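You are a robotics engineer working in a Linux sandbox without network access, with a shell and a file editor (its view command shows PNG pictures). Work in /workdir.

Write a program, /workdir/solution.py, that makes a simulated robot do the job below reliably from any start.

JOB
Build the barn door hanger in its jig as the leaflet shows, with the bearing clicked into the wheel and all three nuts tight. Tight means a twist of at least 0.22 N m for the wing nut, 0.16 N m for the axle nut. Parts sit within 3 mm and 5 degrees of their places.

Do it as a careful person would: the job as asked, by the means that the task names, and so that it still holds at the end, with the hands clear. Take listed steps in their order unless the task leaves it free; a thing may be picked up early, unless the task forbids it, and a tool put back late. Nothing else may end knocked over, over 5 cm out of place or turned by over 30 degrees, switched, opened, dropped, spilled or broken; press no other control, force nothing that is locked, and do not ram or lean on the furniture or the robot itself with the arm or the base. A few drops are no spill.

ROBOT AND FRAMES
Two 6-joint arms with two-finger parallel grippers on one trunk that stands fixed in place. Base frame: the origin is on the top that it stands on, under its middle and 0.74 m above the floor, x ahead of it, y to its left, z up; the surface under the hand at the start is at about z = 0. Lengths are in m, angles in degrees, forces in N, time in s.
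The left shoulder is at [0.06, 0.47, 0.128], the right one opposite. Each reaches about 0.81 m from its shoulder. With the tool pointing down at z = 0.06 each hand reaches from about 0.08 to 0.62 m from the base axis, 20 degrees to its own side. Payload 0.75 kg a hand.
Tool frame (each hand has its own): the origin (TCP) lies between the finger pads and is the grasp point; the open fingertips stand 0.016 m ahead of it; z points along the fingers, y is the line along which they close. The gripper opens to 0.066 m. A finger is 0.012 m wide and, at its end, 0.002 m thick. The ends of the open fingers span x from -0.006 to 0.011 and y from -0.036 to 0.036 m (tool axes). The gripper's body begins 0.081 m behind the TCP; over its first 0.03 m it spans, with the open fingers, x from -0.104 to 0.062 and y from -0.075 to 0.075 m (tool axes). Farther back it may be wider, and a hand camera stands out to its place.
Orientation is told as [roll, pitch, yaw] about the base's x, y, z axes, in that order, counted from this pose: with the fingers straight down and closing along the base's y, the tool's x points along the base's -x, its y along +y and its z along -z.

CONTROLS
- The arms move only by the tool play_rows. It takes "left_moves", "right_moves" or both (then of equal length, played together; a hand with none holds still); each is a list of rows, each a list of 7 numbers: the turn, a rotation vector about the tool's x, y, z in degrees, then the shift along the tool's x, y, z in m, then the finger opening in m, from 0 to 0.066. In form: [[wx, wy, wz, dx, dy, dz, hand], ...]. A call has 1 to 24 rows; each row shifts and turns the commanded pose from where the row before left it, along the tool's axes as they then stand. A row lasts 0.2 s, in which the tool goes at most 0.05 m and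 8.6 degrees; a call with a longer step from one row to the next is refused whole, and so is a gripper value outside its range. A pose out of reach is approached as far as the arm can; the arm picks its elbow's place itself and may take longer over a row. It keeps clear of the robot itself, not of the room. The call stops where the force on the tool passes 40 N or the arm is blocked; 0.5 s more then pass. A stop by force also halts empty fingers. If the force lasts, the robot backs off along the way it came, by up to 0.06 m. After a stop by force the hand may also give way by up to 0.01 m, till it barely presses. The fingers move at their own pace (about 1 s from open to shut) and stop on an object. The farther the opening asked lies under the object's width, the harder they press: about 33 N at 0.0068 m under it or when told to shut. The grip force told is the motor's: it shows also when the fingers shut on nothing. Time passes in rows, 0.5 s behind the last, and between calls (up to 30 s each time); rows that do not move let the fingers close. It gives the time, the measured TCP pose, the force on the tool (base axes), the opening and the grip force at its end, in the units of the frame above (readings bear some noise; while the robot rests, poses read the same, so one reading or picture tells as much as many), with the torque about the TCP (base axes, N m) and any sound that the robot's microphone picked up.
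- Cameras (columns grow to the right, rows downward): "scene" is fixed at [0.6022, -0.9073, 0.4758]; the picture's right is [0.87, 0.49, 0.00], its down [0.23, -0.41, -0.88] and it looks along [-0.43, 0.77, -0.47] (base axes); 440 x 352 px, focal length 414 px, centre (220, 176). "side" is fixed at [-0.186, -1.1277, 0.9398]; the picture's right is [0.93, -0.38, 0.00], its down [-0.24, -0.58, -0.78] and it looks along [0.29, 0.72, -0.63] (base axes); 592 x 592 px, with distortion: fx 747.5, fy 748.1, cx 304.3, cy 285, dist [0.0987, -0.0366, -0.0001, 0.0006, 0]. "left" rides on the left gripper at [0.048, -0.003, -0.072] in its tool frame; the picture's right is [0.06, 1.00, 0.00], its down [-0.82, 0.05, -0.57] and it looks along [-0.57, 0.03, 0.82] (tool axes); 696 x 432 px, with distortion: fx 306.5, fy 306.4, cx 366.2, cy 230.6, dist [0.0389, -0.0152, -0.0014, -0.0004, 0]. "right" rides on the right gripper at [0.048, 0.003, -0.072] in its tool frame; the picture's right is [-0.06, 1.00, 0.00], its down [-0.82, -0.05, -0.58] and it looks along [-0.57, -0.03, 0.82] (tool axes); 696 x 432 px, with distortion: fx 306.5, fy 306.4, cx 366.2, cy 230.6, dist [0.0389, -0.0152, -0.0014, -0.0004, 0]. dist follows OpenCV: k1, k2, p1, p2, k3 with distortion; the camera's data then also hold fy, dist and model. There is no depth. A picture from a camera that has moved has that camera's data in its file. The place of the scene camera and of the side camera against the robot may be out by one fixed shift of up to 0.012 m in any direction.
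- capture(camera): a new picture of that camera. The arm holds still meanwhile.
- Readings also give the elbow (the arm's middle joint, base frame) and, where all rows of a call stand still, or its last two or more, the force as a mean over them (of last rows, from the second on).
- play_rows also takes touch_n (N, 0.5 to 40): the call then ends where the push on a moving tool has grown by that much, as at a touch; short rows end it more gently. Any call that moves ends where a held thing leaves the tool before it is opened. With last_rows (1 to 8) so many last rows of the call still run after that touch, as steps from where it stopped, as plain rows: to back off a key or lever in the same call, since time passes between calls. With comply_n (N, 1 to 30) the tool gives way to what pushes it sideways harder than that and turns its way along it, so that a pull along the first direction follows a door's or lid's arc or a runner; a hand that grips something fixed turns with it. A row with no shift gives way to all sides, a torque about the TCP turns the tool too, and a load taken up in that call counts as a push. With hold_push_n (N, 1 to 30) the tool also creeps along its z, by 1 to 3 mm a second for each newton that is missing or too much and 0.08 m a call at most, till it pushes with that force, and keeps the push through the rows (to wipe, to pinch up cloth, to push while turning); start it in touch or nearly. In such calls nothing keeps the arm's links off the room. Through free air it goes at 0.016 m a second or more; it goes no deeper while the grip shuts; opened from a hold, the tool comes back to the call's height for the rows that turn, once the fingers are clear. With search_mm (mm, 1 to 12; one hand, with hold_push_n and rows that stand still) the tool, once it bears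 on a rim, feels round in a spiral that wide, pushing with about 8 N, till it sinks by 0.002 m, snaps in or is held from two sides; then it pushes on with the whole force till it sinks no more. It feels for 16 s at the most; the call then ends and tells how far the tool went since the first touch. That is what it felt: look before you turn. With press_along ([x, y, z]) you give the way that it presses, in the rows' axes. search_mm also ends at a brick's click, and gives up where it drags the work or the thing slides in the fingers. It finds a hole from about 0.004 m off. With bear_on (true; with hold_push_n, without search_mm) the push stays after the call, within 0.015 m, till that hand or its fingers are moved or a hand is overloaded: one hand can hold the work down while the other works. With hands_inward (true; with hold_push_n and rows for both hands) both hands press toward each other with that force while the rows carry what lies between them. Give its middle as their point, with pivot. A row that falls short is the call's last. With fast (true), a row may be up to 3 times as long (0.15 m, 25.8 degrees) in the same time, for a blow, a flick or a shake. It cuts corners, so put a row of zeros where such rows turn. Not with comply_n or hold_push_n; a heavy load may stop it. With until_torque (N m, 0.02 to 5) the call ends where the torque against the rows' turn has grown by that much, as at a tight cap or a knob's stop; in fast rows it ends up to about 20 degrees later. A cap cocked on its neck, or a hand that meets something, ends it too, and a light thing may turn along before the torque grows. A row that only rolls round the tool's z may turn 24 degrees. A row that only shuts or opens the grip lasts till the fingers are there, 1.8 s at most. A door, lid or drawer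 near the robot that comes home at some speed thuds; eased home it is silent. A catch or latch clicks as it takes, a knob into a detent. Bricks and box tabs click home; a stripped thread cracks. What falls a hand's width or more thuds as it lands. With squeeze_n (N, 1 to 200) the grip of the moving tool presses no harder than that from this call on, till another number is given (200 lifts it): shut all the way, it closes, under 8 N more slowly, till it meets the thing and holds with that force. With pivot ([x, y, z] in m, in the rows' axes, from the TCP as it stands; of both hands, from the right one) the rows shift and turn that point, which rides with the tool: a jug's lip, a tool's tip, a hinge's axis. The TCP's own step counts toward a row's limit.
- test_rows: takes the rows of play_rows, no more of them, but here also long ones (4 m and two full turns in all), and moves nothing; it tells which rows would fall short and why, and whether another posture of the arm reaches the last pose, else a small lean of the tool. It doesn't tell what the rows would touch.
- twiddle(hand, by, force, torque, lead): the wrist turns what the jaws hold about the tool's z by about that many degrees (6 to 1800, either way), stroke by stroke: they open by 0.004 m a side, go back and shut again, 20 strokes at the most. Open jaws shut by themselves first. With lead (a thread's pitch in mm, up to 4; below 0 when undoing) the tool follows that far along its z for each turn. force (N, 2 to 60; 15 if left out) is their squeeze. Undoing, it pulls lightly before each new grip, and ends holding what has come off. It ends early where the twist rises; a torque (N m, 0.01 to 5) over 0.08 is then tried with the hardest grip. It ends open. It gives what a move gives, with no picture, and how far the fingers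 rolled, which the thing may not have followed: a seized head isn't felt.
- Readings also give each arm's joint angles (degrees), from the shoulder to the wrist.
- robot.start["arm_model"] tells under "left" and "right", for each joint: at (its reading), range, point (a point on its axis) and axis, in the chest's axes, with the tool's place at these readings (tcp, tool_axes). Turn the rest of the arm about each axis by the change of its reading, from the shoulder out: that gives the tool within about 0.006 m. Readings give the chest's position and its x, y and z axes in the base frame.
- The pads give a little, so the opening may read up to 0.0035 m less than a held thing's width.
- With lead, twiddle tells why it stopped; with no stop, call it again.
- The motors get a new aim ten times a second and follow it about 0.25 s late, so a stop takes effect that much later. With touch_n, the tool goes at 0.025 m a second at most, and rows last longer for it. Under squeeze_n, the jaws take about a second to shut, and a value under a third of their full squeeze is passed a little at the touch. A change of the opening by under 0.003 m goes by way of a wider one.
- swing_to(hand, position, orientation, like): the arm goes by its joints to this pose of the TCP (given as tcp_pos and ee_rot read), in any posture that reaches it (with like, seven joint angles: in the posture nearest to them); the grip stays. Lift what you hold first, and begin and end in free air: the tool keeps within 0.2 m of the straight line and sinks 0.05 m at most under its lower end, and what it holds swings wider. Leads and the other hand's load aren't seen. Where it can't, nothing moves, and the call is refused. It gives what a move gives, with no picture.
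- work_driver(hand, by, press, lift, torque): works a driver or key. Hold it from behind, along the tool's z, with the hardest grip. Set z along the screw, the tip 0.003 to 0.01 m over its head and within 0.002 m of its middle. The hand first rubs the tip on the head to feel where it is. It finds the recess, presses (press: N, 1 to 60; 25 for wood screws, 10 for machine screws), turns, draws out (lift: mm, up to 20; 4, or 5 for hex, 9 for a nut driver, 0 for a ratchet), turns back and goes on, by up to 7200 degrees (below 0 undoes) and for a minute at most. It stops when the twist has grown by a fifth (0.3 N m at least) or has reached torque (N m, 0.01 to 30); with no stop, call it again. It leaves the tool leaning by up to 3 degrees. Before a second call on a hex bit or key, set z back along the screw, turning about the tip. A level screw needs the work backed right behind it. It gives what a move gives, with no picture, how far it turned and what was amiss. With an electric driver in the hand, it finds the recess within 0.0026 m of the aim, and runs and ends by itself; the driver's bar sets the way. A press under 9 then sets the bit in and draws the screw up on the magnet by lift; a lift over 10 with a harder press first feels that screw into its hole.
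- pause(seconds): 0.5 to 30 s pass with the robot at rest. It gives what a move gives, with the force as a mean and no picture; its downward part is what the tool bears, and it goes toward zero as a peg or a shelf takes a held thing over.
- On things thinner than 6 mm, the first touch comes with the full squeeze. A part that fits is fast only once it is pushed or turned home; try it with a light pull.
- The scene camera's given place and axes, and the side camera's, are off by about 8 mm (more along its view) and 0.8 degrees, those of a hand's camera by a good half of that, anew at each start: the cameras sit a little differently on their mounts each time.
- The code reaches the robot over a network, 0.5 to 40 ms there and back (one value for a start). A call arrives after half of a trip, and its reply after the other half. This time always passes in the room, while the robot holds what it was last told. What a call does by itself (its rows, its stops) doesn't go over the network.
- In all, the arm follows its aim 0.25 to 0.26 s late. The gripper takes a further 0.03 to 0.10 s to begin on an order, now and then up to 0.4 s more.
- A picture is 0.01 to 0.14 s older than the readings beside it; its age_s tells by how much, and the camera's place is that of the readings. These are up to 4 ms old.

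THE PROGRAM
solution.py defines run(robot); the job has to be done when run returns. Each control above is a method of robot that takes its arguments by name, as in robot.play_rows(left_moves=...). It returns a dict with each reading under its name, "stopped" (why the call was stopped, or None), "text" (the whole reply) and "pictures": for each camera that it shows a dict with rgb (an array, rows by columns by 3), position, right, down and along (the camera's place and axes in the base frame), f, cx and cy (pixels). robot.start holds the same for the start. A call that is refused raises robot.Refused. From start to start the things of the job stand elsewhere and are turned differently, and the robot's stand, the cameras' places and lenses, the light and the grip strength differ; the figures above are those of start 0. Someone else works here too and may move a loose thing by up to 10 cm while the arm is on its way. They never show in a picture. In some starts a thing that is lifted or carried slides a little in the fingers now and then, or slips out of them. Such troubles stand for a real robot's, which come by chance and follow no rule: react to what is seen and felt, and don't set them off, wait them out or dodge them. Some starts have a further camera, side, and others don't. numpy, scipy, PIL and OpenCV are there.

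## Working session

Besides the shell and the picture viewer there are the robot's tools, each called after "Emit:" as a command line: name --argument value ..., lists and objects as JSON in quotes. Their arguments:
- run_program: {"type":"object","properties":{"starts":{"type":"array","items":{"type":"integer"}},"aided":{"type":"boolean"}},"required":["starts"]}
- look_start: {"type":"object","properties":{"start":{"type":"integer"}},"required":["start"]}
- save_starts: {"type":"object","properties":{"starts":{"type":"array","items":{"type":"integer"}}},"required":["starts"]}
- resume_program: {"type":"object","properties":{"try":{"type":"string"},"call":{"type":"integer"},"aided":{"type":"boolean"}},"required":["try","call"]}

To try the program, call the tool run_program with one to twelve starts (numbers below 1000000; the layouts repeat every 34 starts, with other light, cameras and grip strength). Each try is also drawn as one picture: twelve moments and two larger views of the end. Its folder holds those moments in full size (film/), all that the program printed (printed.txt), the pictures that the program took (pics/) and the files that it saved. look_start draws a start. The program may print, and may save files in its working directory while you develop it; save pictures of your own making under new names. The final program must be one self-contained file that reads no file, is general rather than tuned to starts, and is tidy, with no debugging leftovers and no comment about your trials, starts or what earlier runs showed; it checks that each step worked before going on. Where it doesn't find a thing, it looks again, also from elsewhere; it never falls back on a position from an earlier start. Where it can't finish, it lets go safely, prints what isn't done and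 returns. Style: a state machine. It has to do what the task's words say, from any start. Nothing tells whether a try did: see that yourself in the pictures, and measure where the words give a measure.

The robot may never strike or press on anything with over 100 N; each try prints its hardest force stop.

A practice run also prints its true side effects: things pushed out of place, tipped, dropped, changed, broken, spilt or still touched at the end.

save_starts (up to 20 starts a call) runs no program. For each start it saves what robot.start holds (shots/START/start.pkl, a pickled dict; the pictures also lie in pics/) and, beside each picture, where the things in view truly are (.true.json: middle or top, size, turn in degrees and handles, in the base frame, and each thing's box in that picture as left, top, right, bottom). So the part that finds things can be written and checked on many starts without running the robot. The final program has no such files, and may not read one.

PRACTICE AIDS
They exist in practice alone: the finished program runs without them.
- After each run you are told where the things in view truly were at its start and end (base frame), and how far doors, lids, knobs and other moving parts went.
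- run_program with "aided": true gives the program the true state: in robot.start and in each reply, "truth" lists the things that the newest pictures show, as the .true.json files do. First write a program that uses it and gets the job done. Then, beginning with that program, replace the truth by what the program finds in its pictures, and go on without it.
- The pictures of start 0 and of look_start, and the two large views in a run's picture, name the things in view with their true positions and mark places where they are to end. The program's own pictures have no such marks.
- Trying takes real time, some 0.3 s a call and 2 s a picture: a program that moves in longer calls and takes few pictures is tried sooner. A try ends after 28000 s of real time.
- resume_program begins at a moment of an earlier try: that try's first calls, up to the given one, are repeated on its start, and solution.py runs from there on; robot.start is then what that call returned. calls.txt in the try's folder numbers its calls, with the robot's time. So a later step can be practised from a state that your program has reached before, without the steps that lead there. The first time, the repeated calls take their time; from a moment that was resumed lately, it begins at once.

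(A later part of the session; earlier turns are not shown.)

View /workdir/dev/m.png

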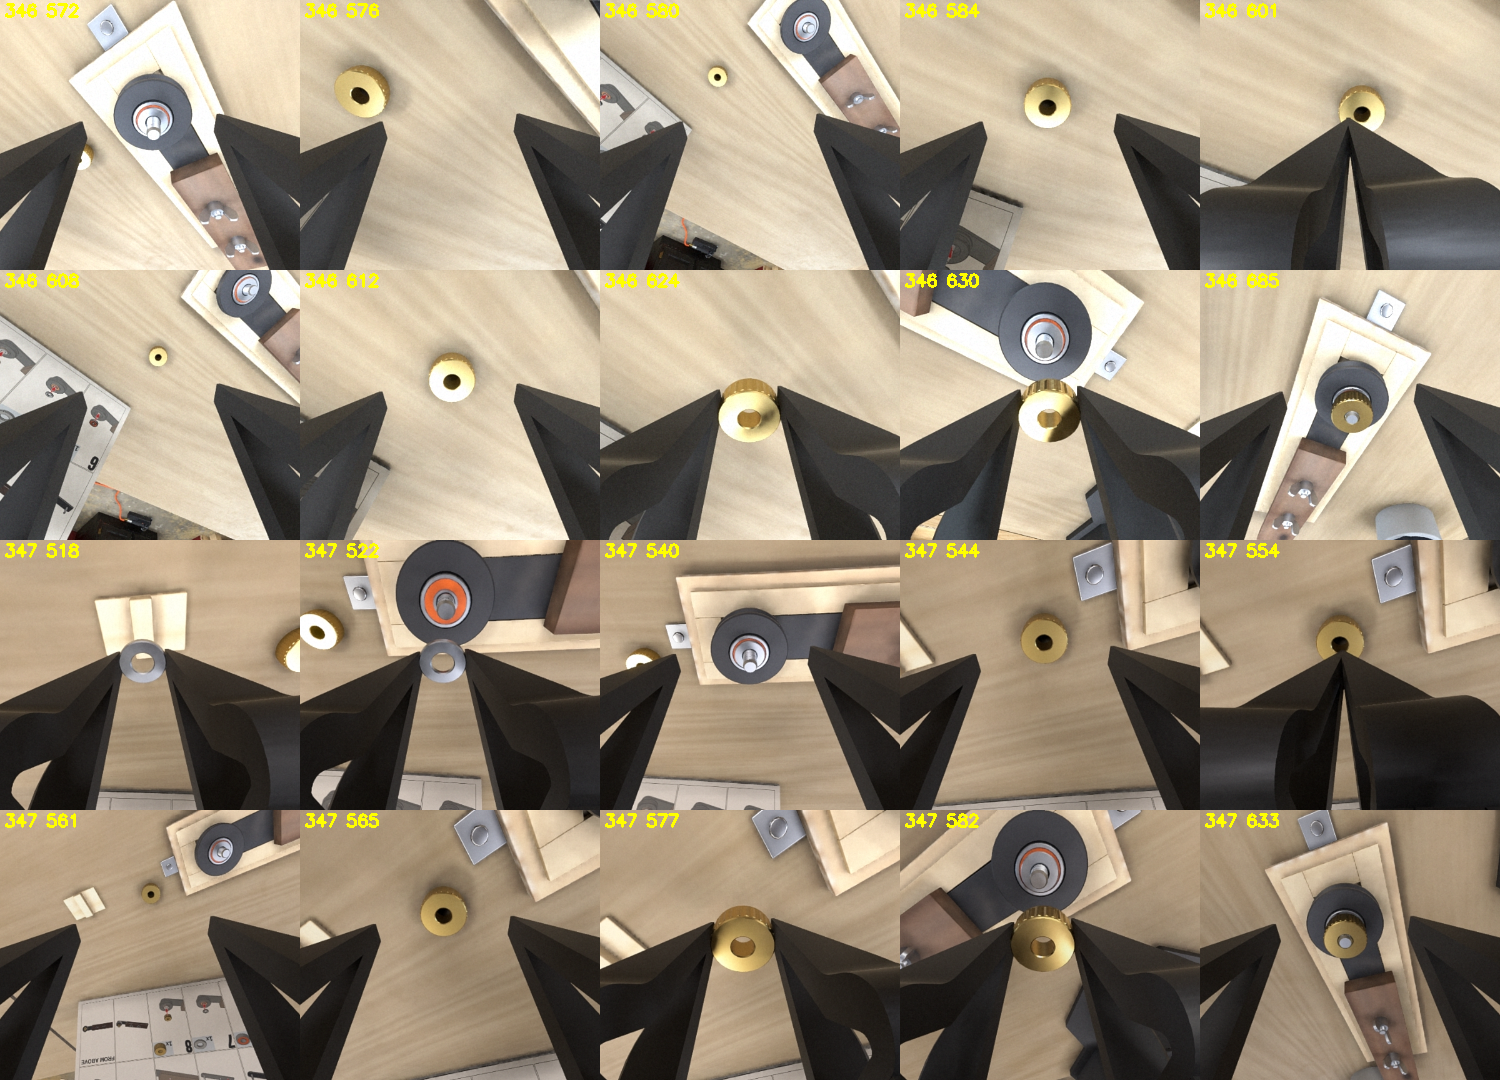

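View /workdir/dev/m2.png

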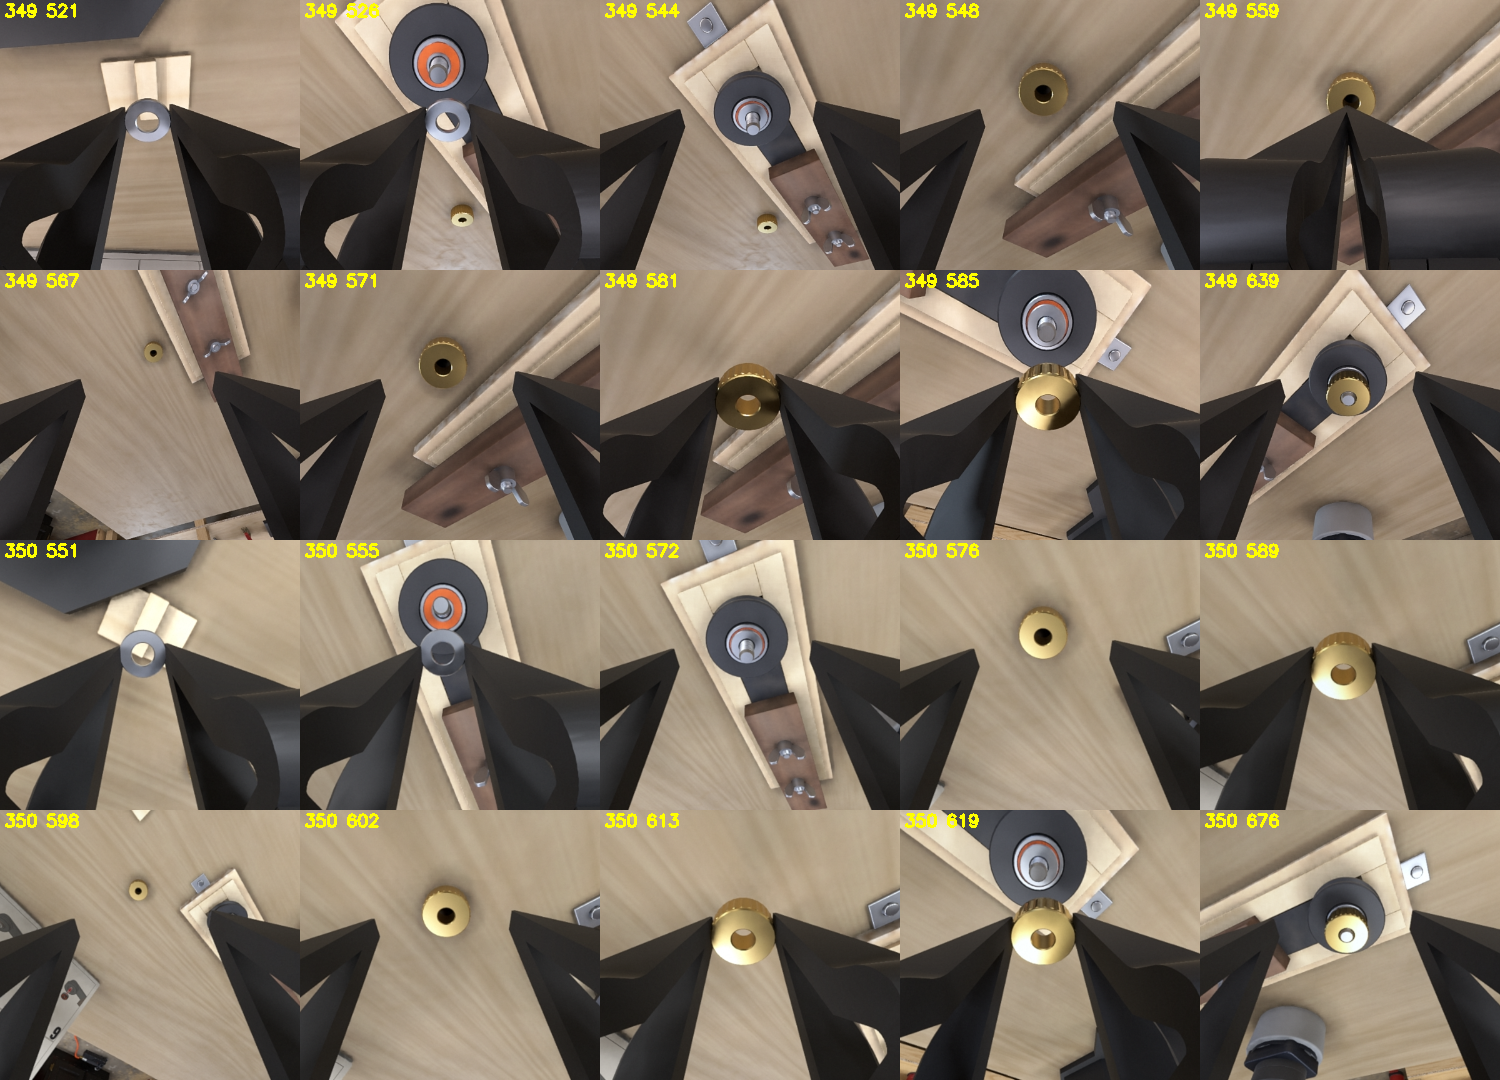

